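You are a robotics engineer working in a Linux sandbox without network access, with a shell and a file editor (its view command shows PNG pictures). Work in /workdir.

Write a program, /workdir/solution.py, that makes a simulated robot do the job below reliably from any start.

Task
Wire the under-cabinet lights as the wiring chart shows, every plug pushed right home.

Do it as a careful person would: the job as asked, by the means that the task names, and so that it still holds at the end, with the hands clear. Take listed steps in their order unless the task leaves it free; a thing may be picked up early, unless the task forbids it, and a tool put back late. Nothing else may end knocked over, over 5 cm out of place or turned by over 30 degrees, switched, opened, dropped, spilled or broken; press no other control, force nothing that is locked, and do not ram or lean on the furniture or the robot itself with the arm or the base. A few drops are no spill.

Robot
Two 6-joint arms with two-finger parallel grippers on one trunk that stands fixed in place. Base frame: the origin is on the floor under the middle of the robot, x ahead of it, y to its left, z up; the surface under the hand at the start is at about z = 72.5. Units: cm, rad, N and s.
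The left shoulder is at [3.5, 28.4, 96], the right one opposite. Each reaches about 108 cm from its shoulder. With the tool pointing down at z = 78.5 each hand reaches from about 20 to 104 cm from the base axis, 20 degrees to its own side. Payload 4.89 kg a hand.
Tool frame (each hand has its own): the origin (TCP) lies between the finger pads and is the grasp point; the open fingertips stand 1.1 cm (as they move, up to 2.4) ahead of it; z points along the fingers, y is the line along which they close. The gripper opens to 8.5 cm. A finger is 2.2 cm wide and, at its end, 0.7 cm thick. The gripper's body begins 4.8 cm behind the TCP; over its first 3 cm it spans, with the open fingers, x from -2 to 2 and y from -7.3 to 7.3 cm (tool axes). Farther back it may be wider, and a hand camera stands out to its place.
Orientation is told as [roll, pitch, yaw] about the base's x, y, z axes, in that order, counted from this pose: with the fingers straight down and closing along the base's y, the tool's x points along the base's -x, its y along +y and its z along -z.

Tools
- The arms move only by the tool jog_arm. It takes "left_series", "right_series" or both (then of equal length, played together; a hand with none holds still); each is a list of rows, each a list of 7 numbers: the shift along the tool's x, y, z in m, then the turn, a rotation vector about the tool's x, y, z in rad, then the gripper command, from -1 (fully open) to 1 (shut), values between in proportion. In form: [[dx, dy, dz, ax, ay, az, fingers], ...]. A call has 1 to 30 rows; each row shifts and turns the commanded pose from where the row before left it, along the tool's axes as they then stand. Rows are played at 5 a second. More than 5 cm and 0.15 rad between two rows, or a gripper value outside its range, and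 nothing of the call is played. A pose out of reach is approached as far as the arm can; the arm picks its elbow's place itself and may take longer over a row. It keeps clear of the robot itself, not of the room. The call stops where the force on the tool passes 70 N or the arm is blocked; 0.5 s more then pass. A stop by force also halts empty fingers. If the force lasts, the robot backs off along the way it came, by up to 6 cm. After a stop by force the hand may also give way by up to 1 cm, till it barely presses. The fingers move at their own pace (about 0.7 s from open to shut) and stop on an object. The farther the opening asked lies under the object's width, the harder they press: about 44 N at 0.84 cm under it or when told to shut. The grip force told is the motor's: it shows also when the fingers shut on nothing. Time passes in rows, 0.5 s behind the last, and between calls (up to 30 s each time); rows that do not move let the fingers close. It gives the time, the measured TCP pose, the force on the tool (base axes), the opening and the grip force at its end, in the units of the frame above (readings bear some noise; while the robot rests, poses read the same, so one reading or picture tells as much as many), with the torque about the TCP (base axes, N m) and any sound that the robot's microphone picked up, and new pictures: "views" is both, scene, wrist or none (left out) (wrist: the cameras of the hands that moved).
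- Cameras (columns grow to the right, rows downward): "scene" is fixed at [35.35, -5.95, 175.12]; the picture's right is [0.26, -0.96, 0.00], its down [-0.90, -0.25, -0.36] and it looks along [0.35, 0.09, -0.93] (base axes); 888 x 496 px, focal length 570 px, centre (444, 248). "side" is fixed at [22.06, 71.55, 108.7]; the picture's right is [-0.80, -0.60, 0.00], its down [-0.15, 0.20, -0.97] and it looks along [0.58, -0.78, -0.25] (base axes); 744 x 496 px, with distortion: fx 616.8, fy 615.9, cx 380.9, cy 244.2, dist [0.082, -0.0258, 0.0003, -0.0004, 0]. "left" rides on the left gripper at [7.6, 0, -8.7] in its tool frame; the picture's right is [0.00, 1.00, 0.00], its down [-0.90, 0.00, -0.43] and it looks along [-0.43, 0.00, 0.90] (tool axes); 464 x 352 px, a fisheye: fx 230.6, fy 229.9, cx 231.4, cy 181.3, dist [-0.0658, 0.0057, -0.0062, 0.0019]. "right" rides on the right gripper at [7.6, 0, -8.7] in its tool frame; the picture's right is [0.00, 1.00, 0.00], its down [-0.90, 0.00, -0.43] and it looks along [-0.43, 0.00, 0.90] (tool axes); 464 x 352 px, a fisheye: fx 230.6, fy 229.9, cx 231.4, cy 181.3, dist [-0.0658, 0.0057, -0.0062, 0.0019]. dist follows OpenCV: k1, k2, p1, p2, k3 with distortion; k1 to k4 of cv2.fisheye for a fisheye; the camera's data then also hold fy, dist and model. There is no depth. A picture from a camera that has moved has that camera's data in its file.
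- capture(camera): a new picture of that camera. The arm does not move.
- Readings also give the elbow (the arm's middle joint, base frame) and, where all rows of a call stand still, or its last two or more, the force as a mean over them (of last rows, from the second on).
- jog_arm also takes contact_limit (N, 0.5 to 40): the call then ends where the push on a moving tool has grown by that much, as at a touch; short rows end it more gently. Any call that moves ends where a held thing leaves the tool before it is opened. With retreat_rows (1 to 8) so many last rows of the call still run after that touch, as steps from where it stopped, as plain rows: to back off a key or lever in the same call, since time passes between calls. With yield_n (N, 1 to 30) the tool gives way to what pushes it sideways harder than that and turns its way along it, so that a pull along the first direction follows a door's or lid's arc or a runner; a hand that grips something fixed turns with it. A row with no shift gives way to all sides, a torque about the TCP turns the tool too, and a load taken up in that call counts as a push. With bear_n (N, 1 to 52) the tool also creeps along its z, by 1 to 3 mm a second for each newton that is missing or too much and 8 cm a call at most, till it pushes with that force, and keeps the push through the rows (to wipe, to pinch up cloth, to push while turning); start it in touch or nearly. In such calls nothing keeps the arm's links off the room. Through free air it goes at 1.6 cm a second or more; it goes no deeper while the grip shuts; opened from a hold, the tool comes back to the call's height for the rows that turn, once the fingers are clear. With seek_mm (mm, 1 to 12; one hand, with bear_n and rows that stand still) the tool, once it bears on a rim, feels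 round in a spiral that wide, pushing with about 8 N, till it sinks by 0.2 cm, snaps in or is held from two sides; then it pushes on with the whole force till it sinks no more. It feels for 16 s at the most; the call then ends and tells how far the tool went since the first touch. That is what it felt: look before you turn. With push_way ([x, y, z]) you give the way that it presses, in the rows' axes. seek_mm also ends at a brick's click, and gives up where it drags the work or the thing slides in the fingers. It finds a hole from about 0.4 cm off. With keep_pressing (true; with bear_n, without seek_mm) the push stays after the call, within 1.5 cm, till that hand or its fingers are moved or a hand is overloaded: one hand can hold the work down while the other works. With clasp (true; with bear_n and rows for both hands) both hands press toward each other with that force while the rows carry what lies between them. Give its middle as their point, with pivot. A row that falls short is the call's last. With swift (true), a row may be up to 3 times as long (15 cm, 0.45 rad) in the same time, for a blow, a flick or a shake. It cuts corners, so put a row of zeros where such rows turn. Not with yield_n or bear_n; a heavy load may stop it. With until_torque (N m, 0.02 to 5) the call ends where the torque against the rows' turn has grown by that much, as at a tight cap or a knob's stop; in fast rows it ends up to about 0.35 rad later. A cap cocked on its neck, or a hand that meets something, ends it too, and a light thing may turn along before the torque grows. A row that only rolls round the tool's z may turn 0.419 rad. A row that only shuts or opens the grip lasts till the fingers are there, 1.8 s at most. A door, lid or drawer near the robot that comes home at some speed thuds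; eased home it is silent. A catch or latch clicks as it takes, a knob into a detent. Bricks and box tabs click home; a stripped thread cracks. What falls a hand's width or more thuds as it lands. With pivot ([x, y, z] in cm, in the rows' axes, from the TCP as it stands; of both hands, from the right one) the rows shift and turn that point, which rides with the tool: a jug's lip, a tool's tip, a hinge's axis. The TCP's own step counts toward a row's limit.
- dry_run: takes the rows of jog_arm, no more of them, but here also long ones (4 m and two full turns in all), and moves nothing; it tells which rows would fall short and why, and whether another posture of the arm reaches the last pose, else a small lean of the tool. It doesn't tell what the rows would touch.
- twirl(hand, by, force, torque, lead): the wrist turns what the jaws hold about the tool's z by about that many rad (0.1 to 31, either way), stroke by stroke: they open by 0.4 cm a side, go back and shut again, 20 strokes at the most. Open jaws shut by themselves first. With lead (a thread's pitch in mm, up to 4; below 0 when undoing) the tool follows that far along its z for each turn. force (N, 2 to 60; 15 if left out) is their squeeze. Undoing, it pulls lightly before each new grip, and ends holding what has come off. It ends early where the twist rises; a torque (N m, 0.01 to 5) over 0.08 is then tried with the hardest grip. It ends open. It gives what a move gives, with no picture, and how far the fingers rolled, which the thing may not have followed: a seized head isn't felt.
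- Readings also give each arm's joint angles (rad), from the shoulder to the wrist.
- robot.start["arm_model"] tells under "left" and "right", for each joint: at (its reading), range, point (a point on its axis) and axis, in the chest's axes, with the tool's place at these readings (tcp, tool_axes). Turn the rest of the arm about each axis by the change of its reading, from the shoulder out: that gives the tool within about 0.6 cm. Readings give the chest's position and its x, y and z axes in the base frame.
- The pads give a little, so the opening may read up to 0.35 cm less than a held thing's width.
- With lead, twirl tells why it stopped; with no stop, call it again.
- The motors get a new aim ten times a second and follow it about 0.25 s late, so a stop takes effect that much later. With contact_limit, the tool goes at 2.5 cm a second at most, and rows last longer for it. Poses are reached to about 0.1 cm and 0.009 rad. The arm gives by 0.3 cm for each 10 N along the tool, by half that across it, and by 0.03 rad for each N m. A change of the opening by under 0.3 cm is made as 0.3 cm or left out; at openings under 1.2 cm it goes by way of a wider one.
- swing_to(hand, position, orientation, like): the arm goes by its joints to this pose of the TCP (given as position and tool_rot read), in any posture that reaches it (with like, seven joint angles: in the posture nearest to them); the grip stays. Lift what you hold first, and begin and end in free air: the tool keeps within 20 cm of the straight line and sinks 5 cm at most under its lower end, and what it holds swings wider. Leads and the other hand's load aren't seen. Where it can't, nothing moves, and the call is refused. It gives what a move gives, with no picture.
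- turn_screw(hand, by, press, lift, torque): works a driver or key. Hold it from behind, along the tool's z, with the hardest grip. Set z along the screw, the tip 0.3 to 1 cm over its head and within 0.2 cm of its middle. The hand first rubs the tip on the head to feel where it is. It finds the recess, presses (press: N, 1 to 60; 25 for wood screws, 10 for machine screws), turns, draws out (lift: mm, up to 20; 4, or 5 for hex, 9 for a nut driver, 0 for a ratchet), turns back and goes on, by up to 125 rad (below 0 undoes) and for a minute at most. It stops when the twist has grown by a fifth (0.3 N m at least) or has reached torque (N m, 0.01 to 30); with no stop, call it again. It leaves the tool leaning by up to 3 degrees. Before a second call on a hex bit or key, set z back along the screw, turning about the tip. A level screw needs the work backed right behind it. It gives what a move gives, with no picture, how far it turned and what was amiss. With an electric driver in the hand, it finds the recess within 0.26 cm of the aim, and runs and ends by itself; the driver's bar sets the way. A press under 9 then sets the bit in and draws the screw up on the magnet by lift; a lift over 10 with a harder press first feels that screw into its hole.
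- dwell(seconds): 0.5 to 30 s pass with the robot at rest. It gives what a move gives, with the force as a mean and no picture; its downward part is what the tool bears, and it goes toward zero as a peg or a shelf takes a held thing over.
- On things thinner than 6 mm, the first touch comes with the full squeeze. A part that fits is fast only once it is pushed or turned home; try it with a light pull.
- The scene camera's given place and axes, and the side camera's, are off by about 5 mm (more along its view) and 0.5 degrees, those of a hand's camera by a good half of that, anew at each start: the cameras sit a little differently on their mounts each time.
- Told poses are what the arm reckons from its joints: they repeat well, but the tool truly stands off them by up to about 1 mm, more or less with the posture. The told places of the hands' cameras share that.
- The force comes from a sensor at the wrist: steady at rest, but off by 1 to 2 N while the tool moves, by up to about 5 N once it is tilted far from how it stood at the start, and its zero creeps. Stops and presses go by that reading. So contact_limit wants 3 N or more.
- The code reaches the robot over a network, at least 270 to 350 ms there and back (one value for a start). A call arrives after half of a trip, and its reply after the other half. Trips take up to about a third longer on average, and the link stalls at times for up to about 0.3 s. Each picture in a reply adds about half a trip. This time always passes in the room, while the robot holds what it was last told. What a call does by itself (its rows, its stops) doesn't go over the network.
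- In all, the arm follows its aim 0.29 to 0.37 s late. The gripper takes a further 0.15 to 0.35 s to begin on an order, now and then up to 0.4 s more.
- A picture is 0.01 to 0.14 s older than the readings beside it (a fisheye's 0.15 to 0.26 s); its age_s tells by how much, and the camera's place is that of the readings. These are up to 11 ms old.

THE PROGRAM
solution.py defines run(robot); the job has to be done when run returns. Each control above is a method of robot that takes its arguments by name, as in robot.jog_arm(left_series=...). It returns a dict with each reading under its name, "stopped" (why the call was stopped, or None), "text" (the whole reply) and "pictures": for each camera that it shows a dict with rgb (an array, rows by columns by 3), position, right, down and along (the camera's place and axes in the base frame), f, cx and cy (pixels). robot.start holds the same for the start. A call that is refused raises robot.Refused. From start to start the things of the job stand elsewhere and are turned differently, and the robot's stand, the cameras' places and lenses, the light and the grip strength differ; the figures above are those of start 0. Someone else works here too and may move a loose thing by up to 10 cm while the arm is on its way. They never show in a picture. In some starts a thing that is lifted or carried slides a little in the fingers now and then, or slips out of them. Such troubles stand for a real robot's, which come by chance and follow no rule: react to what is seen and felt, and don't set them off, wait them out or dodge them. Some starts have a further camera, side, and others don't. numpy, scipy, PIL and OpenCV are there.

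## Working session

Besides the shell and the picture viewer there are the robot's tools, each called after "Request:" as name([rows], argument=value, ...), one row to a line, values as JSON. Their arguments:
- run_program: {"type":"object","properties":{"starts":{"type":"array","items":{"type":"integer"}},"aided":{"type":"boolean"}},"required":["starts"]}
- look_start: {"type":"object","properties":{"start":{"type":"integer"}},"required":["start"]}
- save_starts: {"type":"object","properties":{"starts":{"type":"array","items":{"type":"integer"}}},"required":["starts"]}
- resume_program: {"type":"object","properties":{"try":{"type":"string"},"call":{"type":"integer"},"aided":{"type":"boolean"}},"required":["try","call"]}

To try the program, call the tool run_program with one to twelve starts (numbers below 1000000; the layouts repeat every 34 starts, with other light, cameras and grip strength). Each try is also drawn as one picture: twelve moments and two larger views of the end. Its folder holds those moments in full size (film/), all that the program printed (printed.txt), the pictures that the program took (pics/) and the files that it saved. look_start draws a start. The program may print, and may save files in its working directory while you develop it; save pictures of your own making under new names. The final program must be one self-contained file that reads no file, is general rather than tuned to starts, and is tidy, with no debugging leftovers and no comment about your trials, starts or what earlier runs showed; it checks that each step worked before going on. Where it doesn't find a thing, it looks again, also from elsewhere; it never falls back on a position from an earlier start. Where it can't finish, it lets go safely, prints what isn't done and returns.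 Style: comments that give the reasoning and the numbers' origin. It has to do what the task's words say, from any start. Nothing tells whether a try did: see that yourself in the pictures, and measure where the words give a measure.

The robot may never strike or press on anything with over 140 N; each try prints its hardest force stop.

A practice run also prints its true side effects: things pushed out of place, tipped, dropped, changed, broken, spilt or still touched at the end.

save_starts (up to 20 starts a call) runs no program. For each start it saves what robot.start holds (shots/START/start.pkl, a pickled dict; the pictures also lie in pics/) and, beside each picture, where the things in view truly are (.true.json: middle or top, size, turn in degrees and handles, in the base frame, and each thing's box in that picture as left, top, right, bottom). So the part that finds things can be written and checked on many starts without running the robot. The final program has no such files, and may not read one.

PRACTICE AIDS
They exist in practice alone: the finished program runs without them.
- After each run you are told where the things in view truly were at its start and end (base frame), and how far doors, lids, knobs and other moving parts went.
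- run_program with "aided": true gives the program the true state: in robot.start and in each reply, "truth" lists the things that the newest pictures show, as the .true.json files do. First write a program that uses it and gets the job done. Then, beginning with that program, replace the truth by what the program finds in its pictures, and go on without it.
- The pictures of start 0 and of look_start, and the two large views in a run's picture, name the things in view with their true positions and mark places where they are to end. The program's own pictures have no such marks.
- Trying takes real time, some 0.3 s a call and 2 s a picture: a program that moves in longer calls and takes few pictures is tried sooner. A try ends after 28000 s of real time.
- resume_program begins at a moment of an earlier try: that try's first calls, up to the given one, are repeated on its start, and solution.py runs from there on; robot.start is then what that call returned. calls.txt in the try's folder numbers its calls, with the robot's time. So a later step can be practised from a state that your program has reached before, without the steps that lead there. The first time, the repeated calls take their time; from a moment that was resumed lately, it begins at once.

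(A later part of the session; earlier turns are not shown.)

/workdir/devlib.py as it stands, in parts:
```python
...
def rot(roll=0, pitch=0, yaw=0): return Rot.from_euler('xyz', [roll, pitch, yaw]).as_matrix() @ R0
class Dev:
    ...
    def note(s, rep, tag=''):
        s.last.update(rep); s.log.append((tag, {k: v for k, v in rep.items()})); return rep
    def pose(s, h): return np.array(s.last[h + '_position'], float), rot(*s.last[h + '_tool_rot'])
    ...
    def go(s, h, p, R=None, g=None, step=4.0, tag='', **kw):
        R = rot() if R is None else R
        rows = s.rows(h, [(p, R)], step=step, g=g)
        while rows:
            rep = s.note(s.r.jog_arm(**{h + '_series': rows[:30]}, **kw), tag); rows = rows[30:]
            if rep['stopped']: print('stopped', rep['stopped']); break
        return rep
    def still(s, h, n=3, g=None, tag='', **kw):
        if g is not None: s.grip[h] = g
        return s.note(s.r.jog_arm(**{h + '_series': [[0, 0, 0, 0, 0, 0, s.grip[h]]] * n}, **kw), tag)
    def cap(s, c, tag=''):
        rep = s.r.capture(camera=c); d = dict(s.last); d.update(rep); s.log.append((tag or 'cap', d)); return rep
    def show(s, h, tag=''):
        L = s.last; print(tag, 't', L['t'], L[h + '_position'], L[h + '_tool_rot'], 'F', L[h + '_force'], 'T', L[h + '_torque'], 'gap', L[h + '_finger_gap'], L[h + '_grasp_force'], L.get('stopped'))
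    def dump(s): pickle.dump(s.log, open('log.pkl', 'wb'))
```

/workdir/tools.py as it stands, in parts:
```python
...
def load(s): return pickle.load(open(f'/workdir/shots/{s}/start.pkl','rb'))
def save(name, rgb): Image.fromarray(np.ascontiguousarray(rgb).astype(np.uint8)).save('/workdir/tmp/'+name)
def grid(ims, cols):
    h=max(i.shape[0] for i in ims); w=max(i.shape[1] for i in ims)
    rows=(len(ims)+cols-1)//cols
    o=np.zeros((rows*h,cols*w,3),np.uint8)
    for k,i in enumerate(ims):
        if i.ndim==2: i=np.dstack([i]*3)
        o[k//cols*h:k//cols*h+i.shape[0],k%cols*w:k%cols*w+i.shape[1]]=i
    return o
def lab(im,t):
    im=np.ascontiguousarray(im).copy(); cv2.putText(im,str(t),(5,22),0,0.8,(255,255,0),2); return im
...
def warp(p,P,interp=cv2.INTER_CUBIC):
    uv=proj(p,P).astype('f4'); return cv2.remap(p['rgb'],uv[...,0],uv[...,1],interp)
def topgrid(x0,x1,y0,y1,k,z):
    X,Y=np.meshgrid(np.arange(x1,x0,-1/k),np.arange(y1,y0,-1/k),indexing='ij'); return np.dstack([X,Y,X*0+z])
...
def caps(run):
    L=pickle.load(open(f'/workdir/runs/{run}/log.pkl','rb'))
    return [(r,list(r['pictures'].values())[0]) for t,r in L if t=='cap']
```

View /workdir/tmp/a.png

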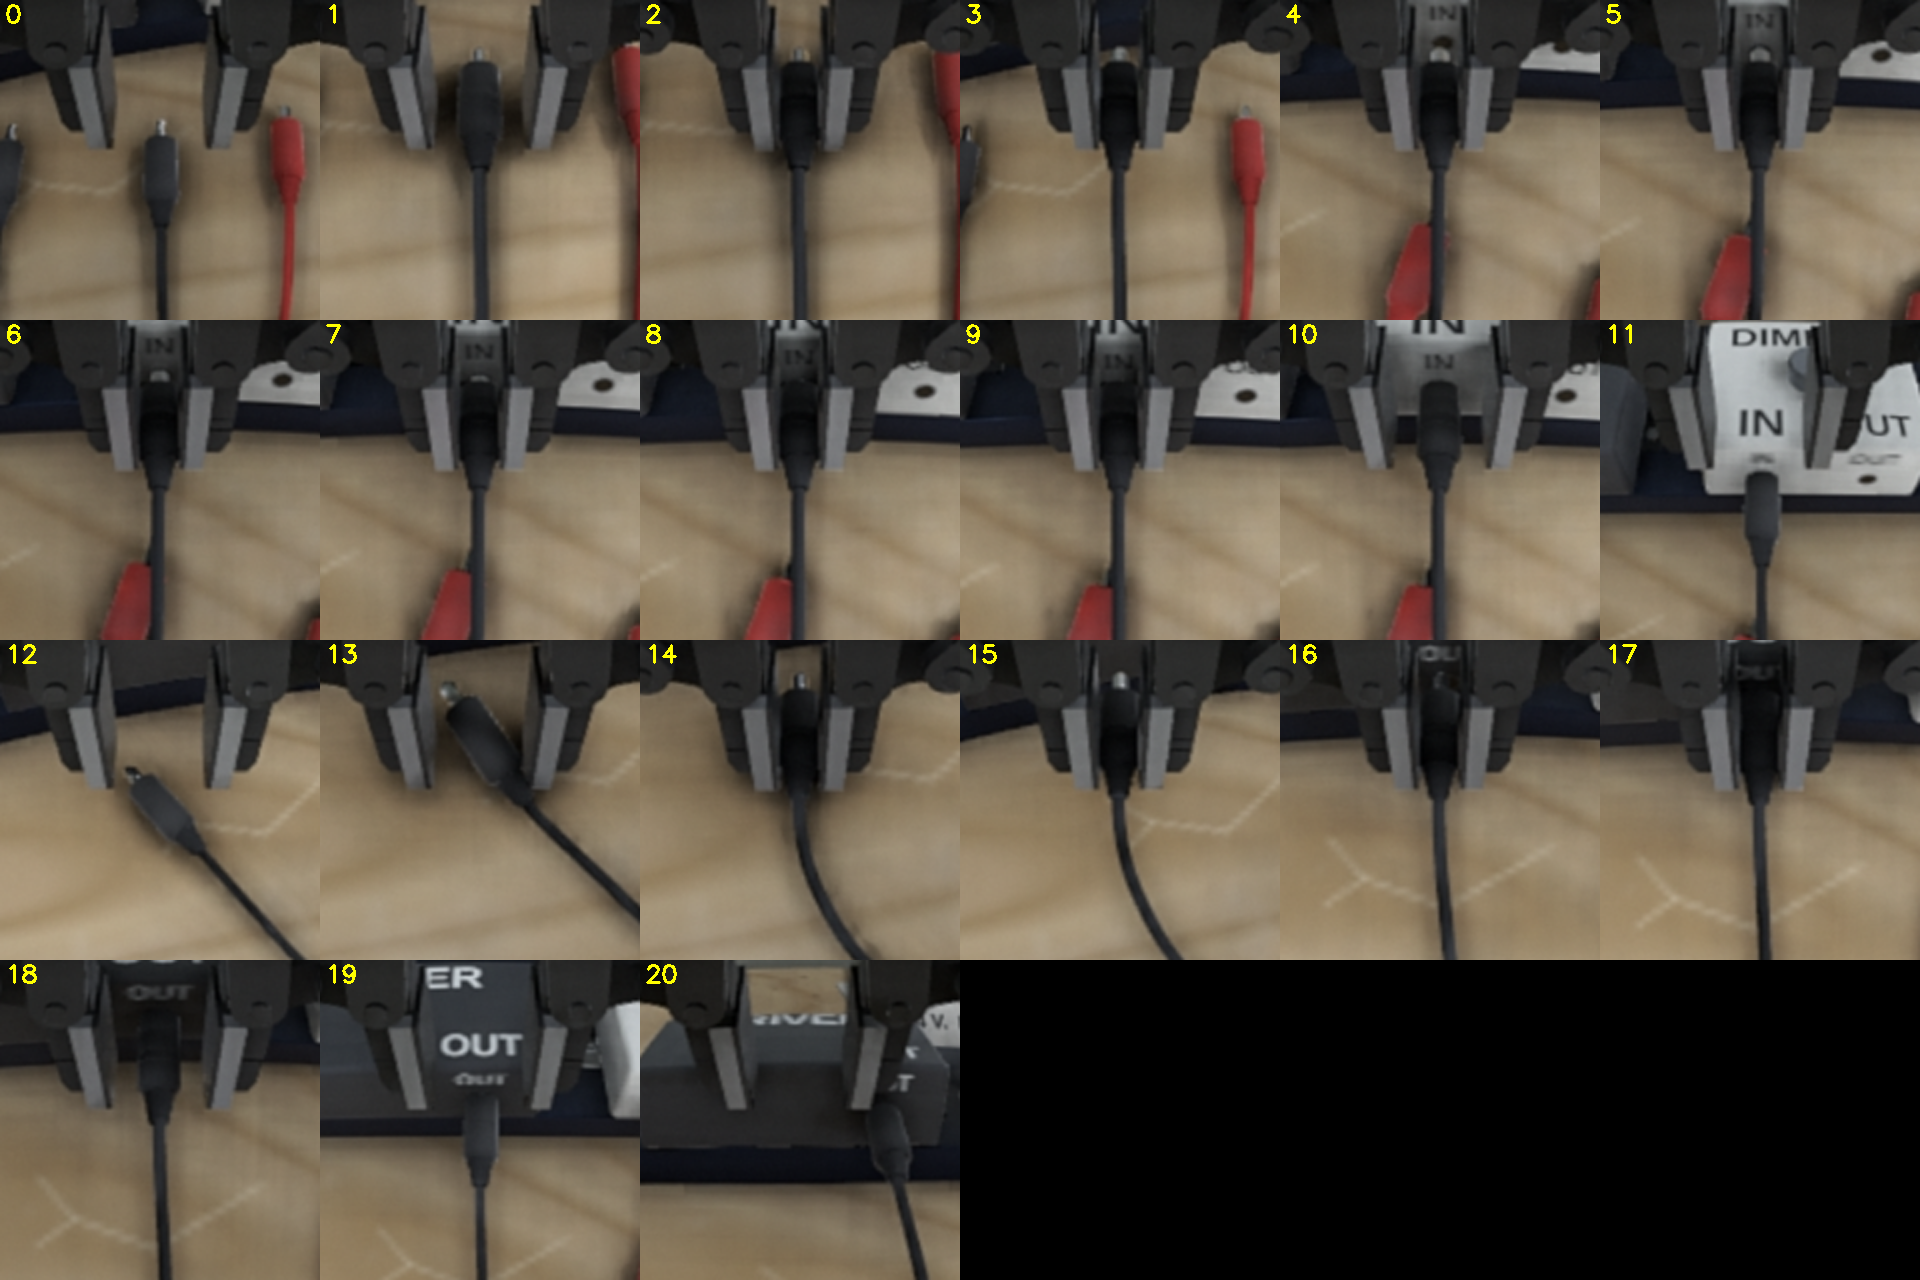

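```bash
cd /workdir; python3 -c "
from tools import *
L=pickle.load(open('runs/004_start2/log.pkl','rb'))
for t,r in L:
    if t!='cap' and 'heard' in r: print(r['t'],r['left_position'],r['left_force'],repr(r['heard']))
for t,r in L:
    if t!='cap' and r['stopped']: print(r['stopped'])
print([ (r['t'],r['left_mean force']) for t,r in L if t!='cap' and 'left_mean force' in r])
"; cat runs/004_start2/calls.txt | tr '\n' ';' | head -c 1500
```

```text
62.9 [81.34, 11.53, 77.66] [-14.7, -3.6, 1.4] 'snap'
91.8 [81.29, 19.2, 77.62] [-2.4, -0.7, -0.1] 'snap'
stopped in row 10 (left hand): the force on the tool changed by as much as was asked; the commanded pose now lies on the row's line, as far along as the tool got
stopped in row 10 (left hand): the force on the tool changed by as much as was asked; the commanded pose now lies on the row's line, as far along as the tool got
stopped in row 5 (left hand): it sank and bears again, or is held from two sides; the commanded pose is now the measured one
[(5.5, [-0.59, -0.65, -0.11]), (9.9, [-1.05, -1.01, -0.04]), (14.3, [-0.8, -1.64, -0.59]), (18.8, [-0.65, -0.86, -0.12]), (26.3, [-0.73, -0.82, 0.27]), (33.4, [-1.97, -1.45, -0.96]), (35.1, [-2.01, -1.51, -1.58]), (36.9, [-1.99, -1.47, -1.27]), (38.6, [-1.94, -3.44, -1.35]), (40.8, [-2.82, -3.51, -0.98]), (42.5, [-3.37, -3.65, -0.4]), (44.2, [-4.51, -3.23, -0.13]), (45.9, [-5.33, -3.13, 0.08]), (48.1, [-7.33, -3.27, 1.0]), (49.9, [-8.61, -3.02, 1.46]), (51.6, [-10.81, -2.88, 2.31]), (53.4, [-12.03, -2.75, 2.68]), (55.5, [-14.55, -2.31, 3.3]), (57.2, [-15.58, -2.21, 3.53]), (59.0, [-14.45, -2.87, 2.65]), (60.7, [-14.49, -2.82, 2.49]), (62.9, [-14.79, -3.45, 1.35]), (64.7, [-15.68, -3.17, 1.36]), (66.4, [-19.76, -2.74, 2.06]), (68.1, [-22.4, -2.53, 2.58]), (71.1, [-1.96, -1.35, -1.5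]), (79.7, [-2.15, -2.35, 5.11]), (91.8, [-14.59, -0.72, 0.75]), (94.5, [-1.0, -0.29, -0.43])]
1 2.6 s jog_arm;2 4.0 s jog_arm;3 5.5 s jog_arm;4 8.4 s jog_arm;5 9.9 s jog_arm;6 11.1 s jog_arm;7 12.8 s jog_arm;8 14.3 s jog_arm;9 17.2 s jog_arm;10 18.8 s jog_arm;11 19.9 s jog_arm;12 21.6 s jog_arm;13 22.0 s capture;14 23.6 s jog_arm;15 23.9 s capture;16 26.3 s jog_arm;17 26.6 s capture;18 28.2 s jog_arm;19 28.6 s capture;20 30.1 s jog_arm;21 31.2 s jog_arm;22 31.5 s capture;23 33.4 s jog_arm;24 35.1 s jog_arm;25 36.9 s jog_arm;26 38.6 s jog_arm;27 38.9 s capture;28 40.8 s jog_arm;29 42.5 s jog_arm;30 44.2 s jog_arm;31 45.9 s jog_arm;32 46.3 s capture;33 48.1 s jog_arm;34 49.9 s jog_arm;35 51.6 s jog_arm;36 53.4 s jog_arm;37 53.7 s capture;38 55.5 s jog_arm;39 57.2 s jog_arm;40 59.0 s jog_arm;41 60.7 s jog_arm;42 61.1 s capture;43 62.9 s jog_arm;44 64.7 s jog_arm;45 66.4 s jog_arm;46 68.1 s jog_arm;47 68.4 s capture;48 71.1 s jog_arm;49 71.4 s capture;50 72.7 s jog_arm;51 73.0 s capture;52 75.1 s jog_arm;53 75.4 s capture;54 77.1 s jog_arm;55 77.4 s capture;56 79.7 s jog_arm;57 80.0 s capture;58 81.7 s jog_arm;59 82.0 s capture;60 83.6 s jog_arm;61 84.7 s jog_arm;62 85.1 s capture;63 91.8 s jog_arm;64 92.1 s capture;65 94.5 s jog_arm;66 94.9 s capture;67 96.4 s jog_arm;68 96.7 s capture;69 98.8 s jog_arm;70 99.1 s capture;
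```

View /workdir/runs/004_start2/film.png

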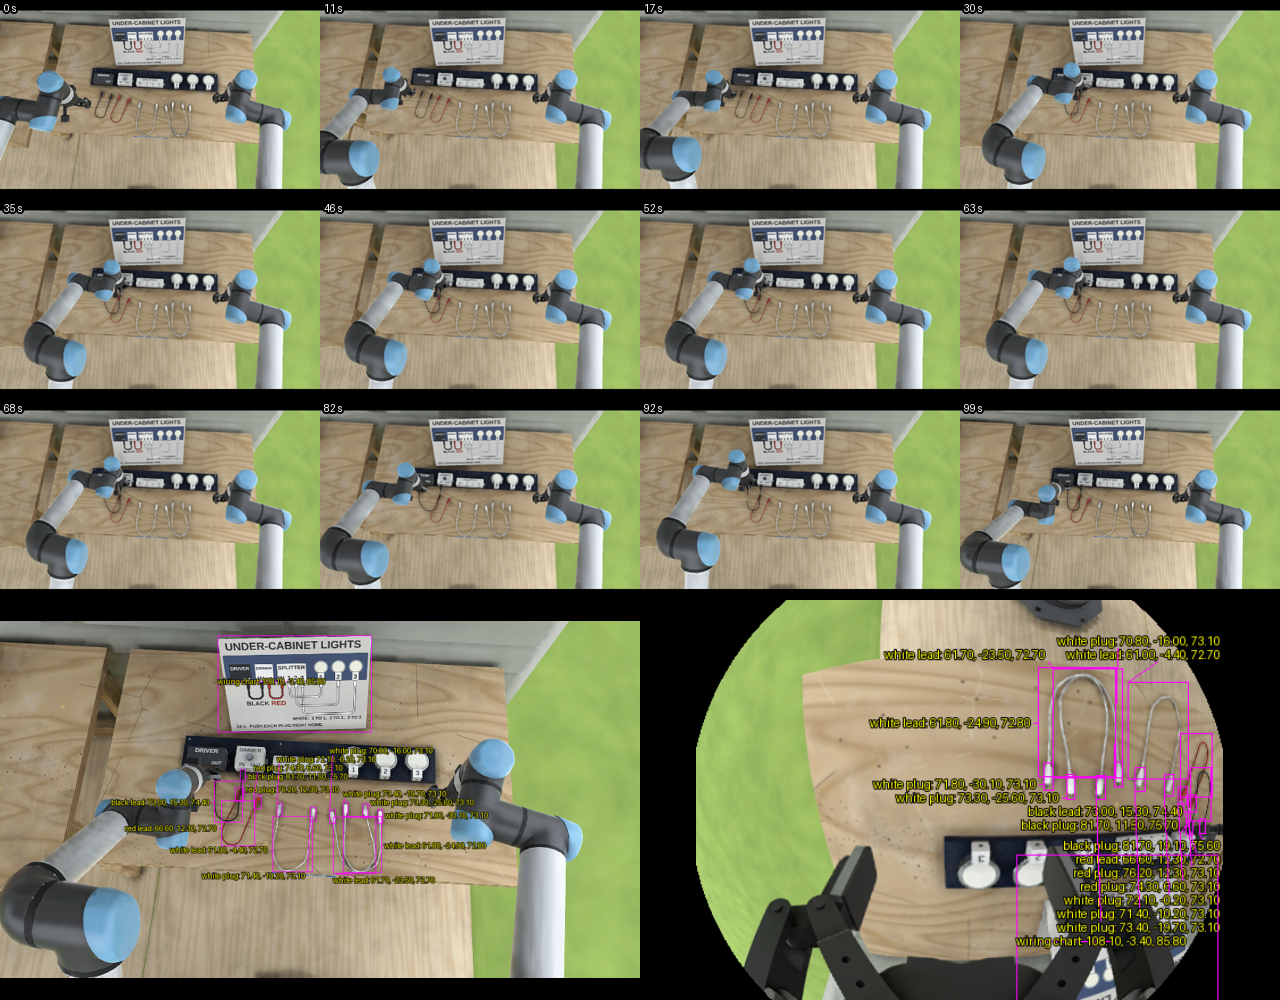

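```bash
cd /workdir; cat devlib.py > solution.py; cat >> solution.py <<'E'
def G(gap): return 1-2*gap/8.5
def run(robot):
    d = Dev(robot); t0=time.time()
    P=-0.22
    def truth():
        rep=d.cap('scene','sc'); T=rep['truth']; T=T['things'] if isinstance(T,dict) else T
        pl=[t for t in T if t['name']=='white plug']
        print([(t['centre'],t['yaw']+90,t['tilt']) for t in pl]); return pl
    off=np.array([0,0,1.68])
    def tcp(c,a,back=0.3):
        R=rot(0,P,a); return np.array(c)-back*np.array([np.cos(a),np.sin(a),0])-R[:,2]*1.75,R
    def pick(h,t):
        a=np.radians(t['yaw']+90); p,R=tcp([*t['centre'][:2],73.15],a)
        d.go(h,p+[0,0,5],R,g=G(2.6)); d.go(h,p+[0,0,.4],R,step=1.5)
        d.go(h,p-[0,0,.6],R,step=.1,contact_limit=3); d.show(h,'touch'); print('nominal',p)
        q=d.pose(h)[0]; p[2]=q[2]+.1; d.go(h,p,R)
        d.still(h,4,g=1); d.show(h,'grip'); d.cap(h)
        d.go(h,p+[0,0,4],R,step=1.5); d.show(h,'up'); return p[2]
    def put(h,y,z):
        p,R=tcp([83-2.25,y,0],0); p[2]=z+2.6
        d.go(h,p+[-2,0,1.5],R,step=2); d.go(h,p+[-1,0,0],R); d.go(h,p+[-.5,0,0],R); d.show(h,'pre'); d.cap(h)
        rep=d.go(h,p+[1.8,0,0],R,step=.1,contact_limit=35); d.show(h,'in'); print(rep.get('heard')); d.cap(h)
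        d.still(h,3,g=G(2.6)); p,R=d.pose(h); d.go(h,p+[-1,0,6],R); d.cap(h)
    def survey():
        d.go('right',[70,-22,92]); d.cap('right','sv'); d.go('right',[62,-45,100]); d.cap('side','sv')
    h='right'
    d.go('left',[60,40,100])
    pl=truth(); z=pick(h,pl[5]); p,R=d.pose(h)
    for dz in (5,12,20):
        d.go(h,p+[0,0,dz],R,step=2); d.cap('side','sv'); d.show(h)
    d.go(h,p+[3,-8,3],R,step=2)
    put(h,-40.41,z); survey()
    pl=truth(); z=pick(h,pl[4]); put(h,-11.02,z); survey()
    pl=truth(); z=pick(h,pl[3]); put(h,-30.92,z); survey()
    pl=truth(); z=pick(h,pl[2]); put(h,-7.42,z); survey()
    pl=truth(); z=pick(h,pl[1]); put(h,-21.41,z); survey()
    pl=truth(); z=pick(h,pl[0]); put(h,-3.8,z); survey()
    d.dump(); print(time.time()-t0)
E
```

```text
(no output)
```

Request:
run_program(starts=[2], aided=true)

```text
start 2: the program ran to its end; ended at 210 s after 134 calls; force stops 0; side effects: none; picture: runs/005_start2/film.png
truly, at the start (base frame, cm): black lead middle [68.5, 22.1, 72.8]; black plug middle [77.8, 23.1, 73.1], turned -103.0 degrees; black plug middle [76.4, 17.3, 73.1], turned -103.0 degrees; red lead middle [66.6, 12.3, 72.7]; red plug middle [76.2, 12.3, 73.1], turned -108.0 degrees; red plug middle [74.3, 6.6, 73.1], turned -108.0 degrees; white lead middle [61.0, -4.4, 72.7]; white plug middle [72.1, -0.2, 73.1], turned -94.0 degrees; white plug middle [71.4, -10.2, 73.1], turned -94.0 degrees; white lead middle [61.7, -23.5, 72.7]; white plug middle [70.8, -16.0, 73.1], turned -76.0 degrees; white plug middle [73.3, -25.6, 73.1], turned -76.0 degrees; white lead middle [61.8, -24.9, 72.8]; white plug middle [73.4, -19.7, 73.1], turned -89.0 degrees; white plug middle [71.8, -30.1, 73.1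], turned -87.0 degrees
truly, at the end (base frame, cm): black lead middle [68.5, 22.1, 72.8]; black plug middle [77.8, 23.1, 73.1], turned -103.0 degrees; black plug middle [76.4, 17.3, 73.1], turned -103.0 degrees; red lead middle [66.6, 12.3, 72.7]; red plug middle [76.2, 12.3, 73.1], turned -108.0 degrees; red plug middle [74.3, 6.6, 73.1], turned -108.0 degrees; white lead middle [71.3, -12.9, 73.8]; white plug middle [81.2, -3.9, 75.5], turned -91.0 degrees; white plug middle [81.7, -21.5, 75.6], turned -91.0 degrees; white lead middle [72.3, -19.3, 73.7]; white plug middle [81.7, -7.5, 75.7], turned -89.0 degrees; white plug middle [81.3, -31.0, 75.6], turned -91.0 degrees; white lead middle [74.1, -25.8, 74.3]; white plug middle [81.7, -11.1, 75.7], turned -89.0 degrees; white plug middle [81.7, -40.5, 75.7], turned -91.0 degrees
.24 31.7 None
in t 133.3 [81.36, -7.41, 77.96] [-0.003, -0.201, 0.003] F [-19.6, -0.8, 6.9] T [-0.09, 0.34, -0.01] gap 1.24 31.1 None
snap
[([72.1, -0.2, 73.1], -4.0, 90), ([71.4, -10.2, 73.1], -4.0, 90), ([81.7, -7.5, 75.7], 0.0, 91), ([81.3, -31.0, 75.6], -1.0, 94), ([81.7, -11.1, 75.7], 0.0, 90), ([81.7, -40.5, 75.7], -1.0, 90)]
stopped stopped in row 5 (right hand): the force on the tool changed by as much as was asked; the commanded pose now lies on the row's line, as far along as the tool got
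touch t 150.4 [70.8, -10.18, 75.11] [0.0, -0.227, -0.07] F [-0.6, 0.8, 1.1] T [-0.16, -0.1, -0.01] gap 2.64 0.0 stopped in row 5 (right hand): the force on the tool changed by as much as was asked; the commanded pose now lies on the row's line, as far along as the tool got
nominal [ 70.71975924 -10.15243293  74.85782054]
grip t 153.6 [70.7, -10.2, 75.17] [-0.002, -0.218, -0.07] F [-0.4, 0.9, 0.2] T [-0.14, -0.05, -0.01] gap 1.24 32.3 None
up t 155.7 [70.77, -10.19, 79.18] [-0.002, -0.218, -0.07] F [-0.4, 0.4, -1.1] T [-0.06, -0.09, -0.02] gap 1.24 32.2 None
pre t 160.4 [79.58, -21.35, 77.76] [-0.005, -0.218, -0.002] F [0.0, 0.8, -0.4] T [-0.13, -0.02, -0.03] gap 1.24 31.6 None
in t 166.4 [81.27, -21.38, 77.8] [-0.002, -0.201, -0.005] F [-20.5, -2.8, 3.1] T [-0.15, 0.27, -0.04] gap 1.24 31.8 None
snap
[([72.5, -0.4, 73.1], 42.0, 90), ([81.7, -21.5, 75.6], -1.0, 92), ([81.7, -7.5, 75.7], 0.0, 91), ([81.3, -31.0, 75.6], -1.0, 94), ([81.7, -11.1, 75.7], 1.0, 90), ([81.7, -40.5, 75.7], -1.0, 90)]
stopped stopped in row 5 (right hand): the force on the tool changed by as much as was asked; the commanded pose now lies on the row's line, as far along as the tool got
touch t 183.6 [71.97, -0.89, 75.01] [0.002, -0.218, 0.735] F [-0.9, -0.6, 0.6] T [0.07, -0.09, -0.02] gap 2.6 0.1 stopped in row 5 (right hand): the force on the tool changed by as much as was asked; the commanded pose now lies on the row's line, as far along as the tool got
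nominal [71.99324818 -0.85628139 74.85782054]
grip t 186.8 [71.97, -0.9, 75.15] [-0.004, -0.225, 0.728] F [-0.9, -0.3, 0.1] T [0.05, -0.13, -0.01] gap 1.24 31.3 None
up t 188.8 [71.99, -0.82, 79.06] [0.002, -0.218, 0.735] F [-0.5, -0.3, -1.0] T [0.06, -0.1, -0.04] gap 1.24 31.9 None
pre t 193.3 [79.56, -3.84, 77.76] [0.0, -0.218, 0.002] F [-0.9, 0.2, -0.7] T [-0.06, -0.16, 0.0] gap 1.24 31.7 None
in t 199.5 [81.01, -3.79, 77.75] [-0.005, -0.19, 0.004] F [-25.5, -3.1, 4.0] T [-0.14, 0.49, -0.05] gap 1.24 32.0 None
None
246.52449798583984
```

```bash
cd /workdir; grep  '^touch\|^in\|^pre\|^grip\|^snap\|^None\|^\[' runs/005_start2/printed.txt | head -24| cut -c1-130; python3 -c "
from tools import *
L=pickle.load(open('runs/005_start2/log.pkl','rb'))
S=[list(r['pictures'].values())[0] for t,r in L if t=='sv']
a=[cv2.resize(p['rgb'][100:,200:],(464,338),interpolation=cv2.INTER_AREA) for p in S[:3]]+[cv2.resize(S[-1]['rgb'][100:,200:],(464,338),interpolation=cv2.INTER_AREA)]
G=topgrid(55,90,-48,10,8,73)
save('a.png',np.vstack([grid(a,4),grid([warp(p,G) for p in S[3::2]],4)[:,:1856]]))
"
```

```text
[([72.1, -0.2, 73.1], -4.0, 90), ([71.4, -10.2, 73.1], -4.0, 90), ([70.8, -16.0, 73.1], 14.0, 90), ([73.3, -25.6, 73.1], 14.0, 90)
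touch t 8.4 [71.12, -30.16, 75.02] [0.0, -0.215, 0.054] F [-0.2, 0.5, 1.0] T [-0.05, -0.01, -0.01] gap 2.6 0.0 stopped in row 6 (r
grip t 11.8 [71.1, -30.15, 75.12] [0.001, -0.223, 0.045] F [-0.4, 0.5, 0.4] T [-0.08, -0.04, -0.02] gap 1.24 31.4 None
pre t 27.2 [79.54, -40.41, 77.74] [-0.003, -0.225, 0.0] F [-0.3, 0.8, 0.5] T [-0.13, -0.02, -0.02] gap 1.24 32.1 None
in t 33.4 [81.16, -40.39, 77.7] [0.002, -0.206, 0.005] F [-21.6, -1.4, 2.8] T [-0.17, 0.13, -0.02] gap 1.24 31.5 None
snap
[([72.1, -0.2, 73.1], -4.0, 90), ([71.4, -10.2, 73.1], -4.0, 90), ([70.8, -16.0, 73.1], 14.0, 90), ([73.3, -25.6, 73.1], 14.0, 90)
touch t 50.4 [73.41, -20.54, 75.02] [0.002, -0.223, 0.613] F [-0.7, -0.4, 0.9] T [0.04, -0.07, 0.0] gap 2.6 0.0 stopped in row 4 (
grip t 53.7 [73.39, -20.43, 75.14] [-0.007, -0.22, 0.606] F [-0.1, -0.2, 1.0] T [0.02, -0.02, 0.0] gap 1.24 31.6 None
pre t 60.1 [79.59, -11.02, 77.72] [0.002, -0.216, -0.003] F [-0.2, 0.6, 0.0] T [-0.1, -0.05, 0.0] gap 1.24 31.4 None
in t 66.1 [81.38, -11.02, 77.95] [0.0, -0.206, 0.003] F [-19.1, -0.6, 7.5] T [-0.18, 0.42, -0.11] gap 1.24 31.7 None
snap
[([72.1, -0.2, 73.1], -4.0, 90), ([71.4, -10.2, 73.1], -4.0, 90), ([70.8, -16.0, 73.1], 14.0, 90), ([73.3, -25.6, 73.1], 14.0, 90)
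touch t 82.9 [72.63, -25.8, 75.01] [0.0, -0.222, 0.241] F [-0.5, 0.5, 0.5] T [-0.09, -0.07, -0.03] gap 2.64 0.1 stopped in row 5 (
grip t 86.3 [72.63, -25.84, 75.12] [0.0, -0.222, 0.25] F [0.2, 0.3, 0.2] T [-0.05, 0.03, -0.01] gap 1.24 31.9 None
pre t 92.3 [79.55, -30.95, 77.69] [0.004, -0.222, -0.005] F [0.3, 0.7, 0.7] T [-0.12, 0.03, -0.03] gap 1.24 31.6 None
in t 98.6 [80.95, -30.87, 77.74] [-0.005, -0.194, -0.005] F [-25.8, -0.3, 4.4] T [-0.12, 0.58, -0.03] gap 1.24 31.4 None
None
[([72.1, -0.2, 73.1], -4.0, 90), ([71.4, -10.2, 73.1], -4.0, 90), ([71.0, -15.8, 73.1], 27.0, 90), ([81.3, -31.0, 75.5], -1.0, 94)
touch t 117.7 [70.33, -16.08, 75.03] [-0.004, -0.216, 0.476] F [0.0, -0.4, 0.4] T [0.06, 0.01, 0.01] gap 2.6 0.0 stopped in row 5 
grip t 121.0 [70.45, -16.07, 75.15] [0.004, -0.222, 0.466] F [-1.3, -0.3, 0.0] T [0.04, -0.16, -0.02] gap 1.24 32.2 None
pre t 127.4 [79.58, -7.44, 77.69] [-0.003, -0.223, 0.0] F [-0.8, 0.7, -0.5] T [-0.12, -0.14, -0.02] gap 1.24 31.7 None
in t 133.3 [81.36, -7.41, 77.96] [-0.003, -0.201, 0.003] F [-19.6, -0.8, 6.9] T [-0.09, 0.34, -0.01] gap 1.24 31.1 None
snap
```

View /workdir/tmp/a.png

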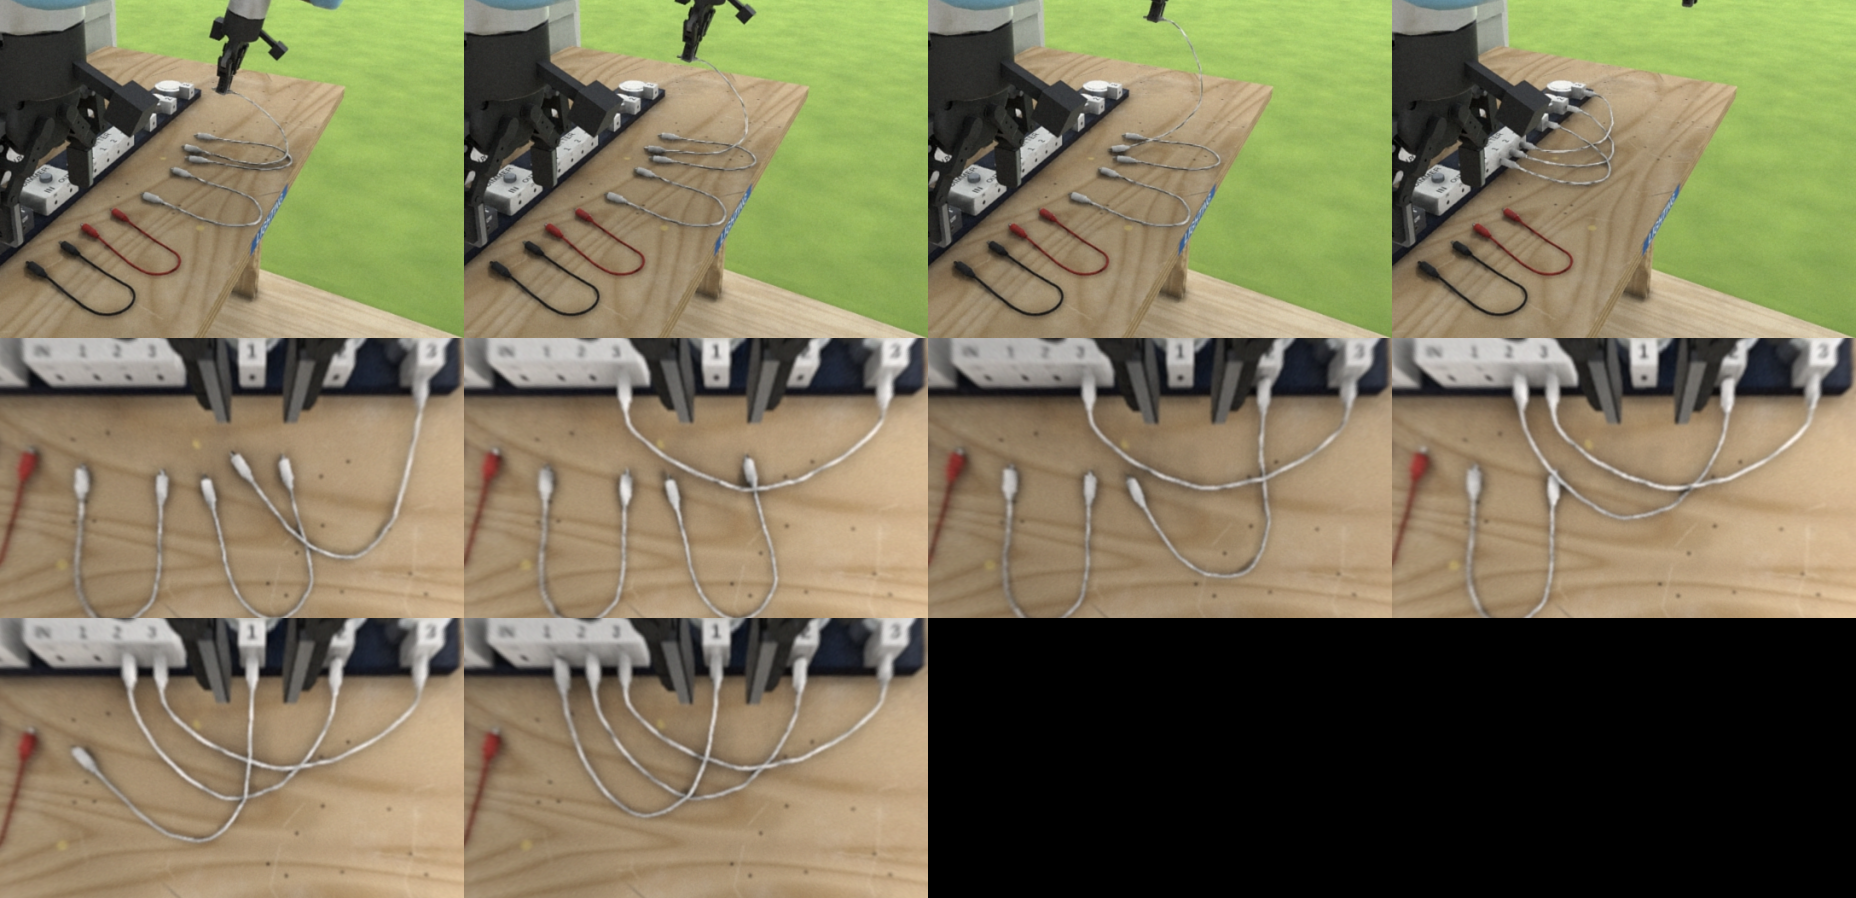

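```bash
cd /workdir; awk '$2>80 && $2<100' runs/005_start2/calls.txt | tr '\n' ';'; python3 -c "
from tools import *
C=caps('005_start2')
ims=[lab(cv2.resize(p['rgb'][::-1,::-1][70:170,197:267],None,fx=3,fy=3,interpolation=cv2.INTER_CUBIC),i) for i,(r,p) in enumerate(C) if i%4<3]
save('a.png',grid(ims,9))
"
```

```text
53 81.0 s jog_arm;54 82.9 s jog_arm;55 84.0 s jog_arm;56 86.3 s jog_arm;57 86.7 s capture;58 88.3 s jog_arm;59 90.0 s jog_arm;60 91.2 s jog_arm;61 92.3 s jog_arm;62 92.7 s capture;63 98.6 s jog_arm;64 98.9 s capture;
```

View /workdir/tmp/a.png

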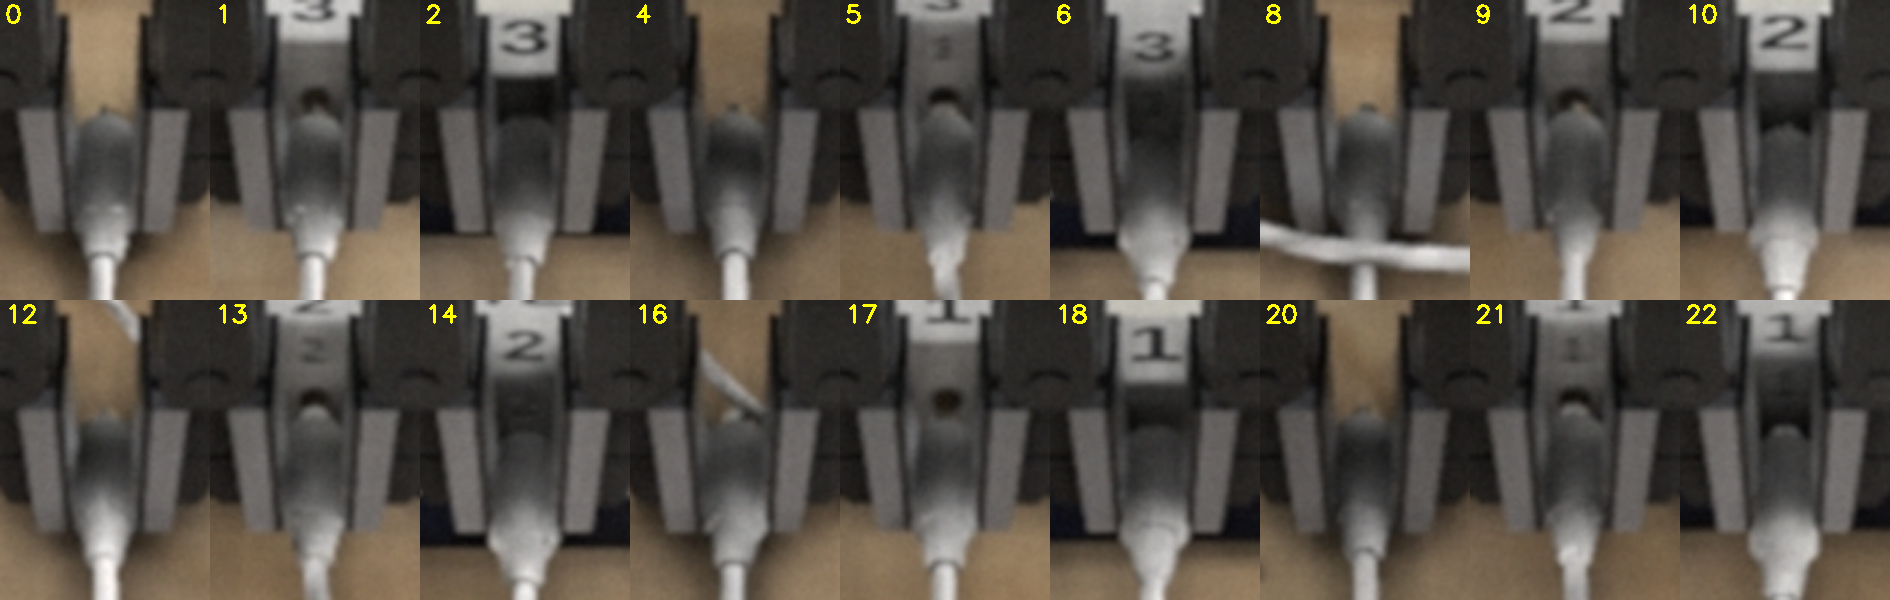

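```bash
cd /workdir; cat devlib.py > solution.py; cat >> solution.py <<'E'
def G(gap): return 1-2*gap/8.5
def run(robot):
    d = Dev(robot); t0=time.time(); h='right'; d.grip[h]=G(2.6); d.grip['left']=-1
    def near(p):
        T=d.cap(h,'sc')['truth']; T=T['things'] if isinstance(T,dict) else T
        return min([t for t in T if t['name']=='white plug'],key=lambda t:np.linalg.norm(np.array(t['centre'])-p))
    def tell(tag):
        p,R=d.pose(h); t=near(p-[0,0,2]); L=d.last
        print(tag,L[h+'_position'],L[h+'_tool_rot'],'F',L.get(h+'_mean force',L[h+'_force']),'T',L[h+'_torque'],L[h+'_finger_gap'],'|',t['centre'],t['yaw']+90,t['tilt'],t['foot_top_z'],L.pop('heard',''))
    def tcp(c,a,P,back=0.3):
        R=rot(0,P,a); return np.array(c)-back*np.array([np.cos(a),np.sin(a),0])-R[:,2]*1.75,R
    p,R=d.pose(h); d.go(h,p+[0,0,3],R)
    for P,clear,back,last in((-.22,.1,.3,0),(-.22,0,.3,0),(-.12,.03,.3,0),(0,.1,.3,0),(0,.03,0,0),(-.22,.1,.3,1)):
        t=near(d.pose(h)[0]-[0,0,5]); a=np.radians(t['yaw']+90); p,R=tcp([*t['centre'][:2],73.15],a,P,back)
        print('--',P,clear,back,t['centre'])
        d.go(h,p+[0,0,2],R,g=G(2.6)); d.go(h,p+[0,0,.4],R,step=1.5)
        d.go(h,p-[0,0,.6],R,step=.1,contact_limit=3)
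        q=d.pose(h)[0]; p[2]=q[2]+clear; d.go(h,p,R)
        d.still(h,4,g=1); tell('grip'); z=d.pose(h)[0][2]
        d.go(h,p+[0,0,2.6],R,step=1.5); tell('up')
        d.go(h,p+[5,-3,4],R,step=1.5); tell('up')
        if last: break
        d.go(h,p+[0,0,2.6],R,step=1.5); d.go(h,p+[0,0,.1],R,step=1.5); d.still(h,3,g=G(2.6)); d.go(h,p+[0,0,3],R)
    p,R=tcp([83-2.25,-30.92,0],0,P); p[2]=z+2.6
    d.go(h,p+[-1.5,0,0],R); d.go(h,p+[-.3,0,0],R); tell('pre')
    u=R.T@np.array([.002,0,0])
    for i in range(12):
        d.note(robot.jog_arm(right_series=[[*u,0,0,0,1]]+[[0,0,0,0,0,0,1]]*3)); tell(i)
    d.dump(); print(time.time()-t0)
E
```

```text
(no output)
```

Request:
resume_program(try="runs/005_start2", call=53, aided=true)

```text
start 2: the program ran to its end; ended at 222 s after 114 calls; force stops 0; side effects: lights white2 b is still touched; picture: runs/006_start2/film.png
truly, at the start (base frame, cm): black lead middle [68.5, 22.1, 72.8]; black plug middle [77.8, 23.1, 73.1], turned -103.0 degrees; black plug middle [76.4, 17.3, 73.1], turned -103.0 degrees; red lead middle [66.6, 12.3, 72.7]; red plug middle [76.2, 12.3, 73.1], turned -108.0 degrees; red plug middle [74.3, 6.6, 73.1], turned -108.0 degrees; white lead middle [61.0, -4.4, 72.7]; white plug middle [72.1, -0.2, 73.1], turned -94.0 degrees; white plug middle [71.4, -10.2, 73.1], turned -94.0 degrees; white lead middle [61.7, -23.5, 72.7]; white plug middle [70.8, -16.0, 73.1], turned -76.0 degrees; white plug middle [73.3, -25.6, 73.1], turned -76.0 degrees; white lead middle [61.8, -24.9, 72.8]; white plug middle [73.4, -19.7, 73.1], turned -89.0 degrees; white plug middle [71.8, -30.1, 73.1], turned -87.0 degrees
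truly, at the end (base frame, cm): black lead middle [68.5, 22.1, 72.8]; black plug middle [77.8, 23.1, 73.1], turned -103.0 degrees; black plug middle [76.4, 17.3, 73.1], turned -103.0 degrees; red lead middle [66.6, 12.3, 72.7]; red plug middle [76.2, 12.3, 73.1], turned -108.0 degrees; red plug middle [74.3, 6.6, 73.1], turned -108.0 degrees; white lead middle [61.0, -4.4, 72.7]; white plug middle [72.1, -0.2, 73.1], turned -94.0 degrees; white plug middle [71.4, -10.2, 73.1], turned -94.0 degrees; white lead middle [67.0, -27.5, 73.1]; white plug middle [71.0, -15.9, 73.1], turned -59.0 degrees; white plug middle [81.4, -31.0, 75.5], turned -90.0 degrees; white lead middle [74.2, -25.8, 74.2]; white plug middle [81.7, -11.1, 75.7], turned -89.0 degrees; white plug middle [81.7, -40.5, 75.7], turned -91.0 degrees; wiring chart middle [108.1, -3.4, 85.8], turned -85.0 degrees
 [73.6, -26.0, 73.1]
stopped stopped in row 5 (right hand): the force on the tool changed by as much as was asked; the commanded pose now lies on the row's line, as far along as the tool got
grip [72.93, -26.23, 75.13] [-0.003, -0.217, 0.365] F [-0.97, -0.12, -0.09] T [-0.05, -0.18, -0.01] 1.24 | [73.6, -26.1, 73.1] 20.0 90 [72.5, 73.8] 
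up [73.08, -26.34, 77.75] [0.005, -0.218, 0.363] F [-0.97, -0.12, -0.09] T [0.01, -0.05, 0.0] 1.24 | [73.7, -26.1, 75.7] 20.0 90 [75.1, 76.4] 
up [77.92, -29.12, 79.14] [-0.005, -0.222, 0.365] F [-0.97, -0.12, -0.09] T [0.04, -0.04, 0.02] 1.24 | [78.6, -29.0, 77.1] 20.0 90 [76.5, 77.8] 
pre [79.79, -30.89, 77.75] [0.002, -0.213, -0.002] F [-0.97, -0.12, -0.09] T [-0.13, -0.15, -0.05] 1.24 | [80.5, -31.0, 75.7] 0.0 90 [75.1, 76.4] 
0 [79.99, -30.9, 77.75] [0.002, -0.213, -0.002] F [-0.85, 0.45, -0.68] T [-0.06, -0.12, -0.02] 1.24 | [80.7, -31.0, 75.7] 0.0 90 [75.1, 76.4] 
1 [80.14, -30.9, 77.76] [0.002, -0.213, -0.002] F [-2.41, 0.22, -0.22] T [-0.1, -0.12, -0.04] 1.24 | [80.8, -31.0, 75.8] 0.0 88 [75.1, 76.5] 
2 [80.24, -30.9, 77.8] [0.002, -0.209, -0.002] F [-5.55, 0.15, 0.06] T [-0.1, -0.03, -0.05] 1.24 | [81.0, -31.0, 75.8] -1.0 88 [75.1, 76.5] 
3 [80.36, -30.89, 77.79] [0.002, -0.207, -0.002] F [-7.95, -0.28, 0.47] T [-0.17, 0.11, -0.06] 1.24 | [81.0, -31.0, 75.8] -1.0 88 [75.1, 76.5] 
4 [80.5, -30.89, 77.8] [0.002, -0.204, -0.002] F [-12.1, -0.75, 0.92] T [-0.13, 0.05, -0.04] 1.24 | [81.2, -31.0, 75.8] -1.0 88 [75.0, 76.5] 
5 [80.59, -30.89, 77.84] [0.0, -0.201, -0.003] F [-15.79, -1.23, 1.31] T [-0.13, 0.11, -0.07] 1.24 | [81.2, -31.0, 75.8] -1.0 88 [75.0, 76.5] 
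6 [80.68, -30.88, 77.82] [0.0, -0.199, -0.005] F [-19.37, -1.54, 1.71] T [-0.14, 0.17, -0.07] 1.24 | [81.3, -31.0, 75.7] -1.0 89 [75.0, 76.5] 
7 [80.92, -30.87, 77.77] [0.002, -0.199, -0.003] F [-16.71, 0.28, 0.66] T [-0.12, 0.23, -0.02] 1.24 | [81.4, -31.0, 75.6] 0.0 93 [74.8, 76.4] 
8 [80.99, -30.89, 77.75] [0.002, -0.194, -0.004] F [-21.6, 0.33, 2.33] T [-0.08, 0.29, -0.03] 1.24 | [81.4, -31.0, 75.6] 0.0 94 [74.8, 76.4] 
9 [81.13, -30.89, 77.79] [0.0, -0.192, -0.004] F [-22.61, -1.52, 2.86] T [-0.18, 0.3, -0.05] 1.24 | [81.4, -31.0, 75.5] 0.0 95 [74.7, 76.4] 
10 [81.26, -30.91, 77.83] [0.002, -0.188, -0.003] F [-26.06, -0.34, 4.51] T [-0.12, 0.44, -0.03] 1.24 | [81.4, -31.0, 75.5] 0.0 95 [74.7, 76.4] 
11 [81.46, -30.89, 77.91] [0.0, -0.188, 0.0] F [-27.18, -0.6, 5.15] T [-0.02, 0.43, 0.05] 1.2 | [81.4, -31.0, 75.5] 0.0 95 [74.7, 76.4] 
168.70621013641357
```

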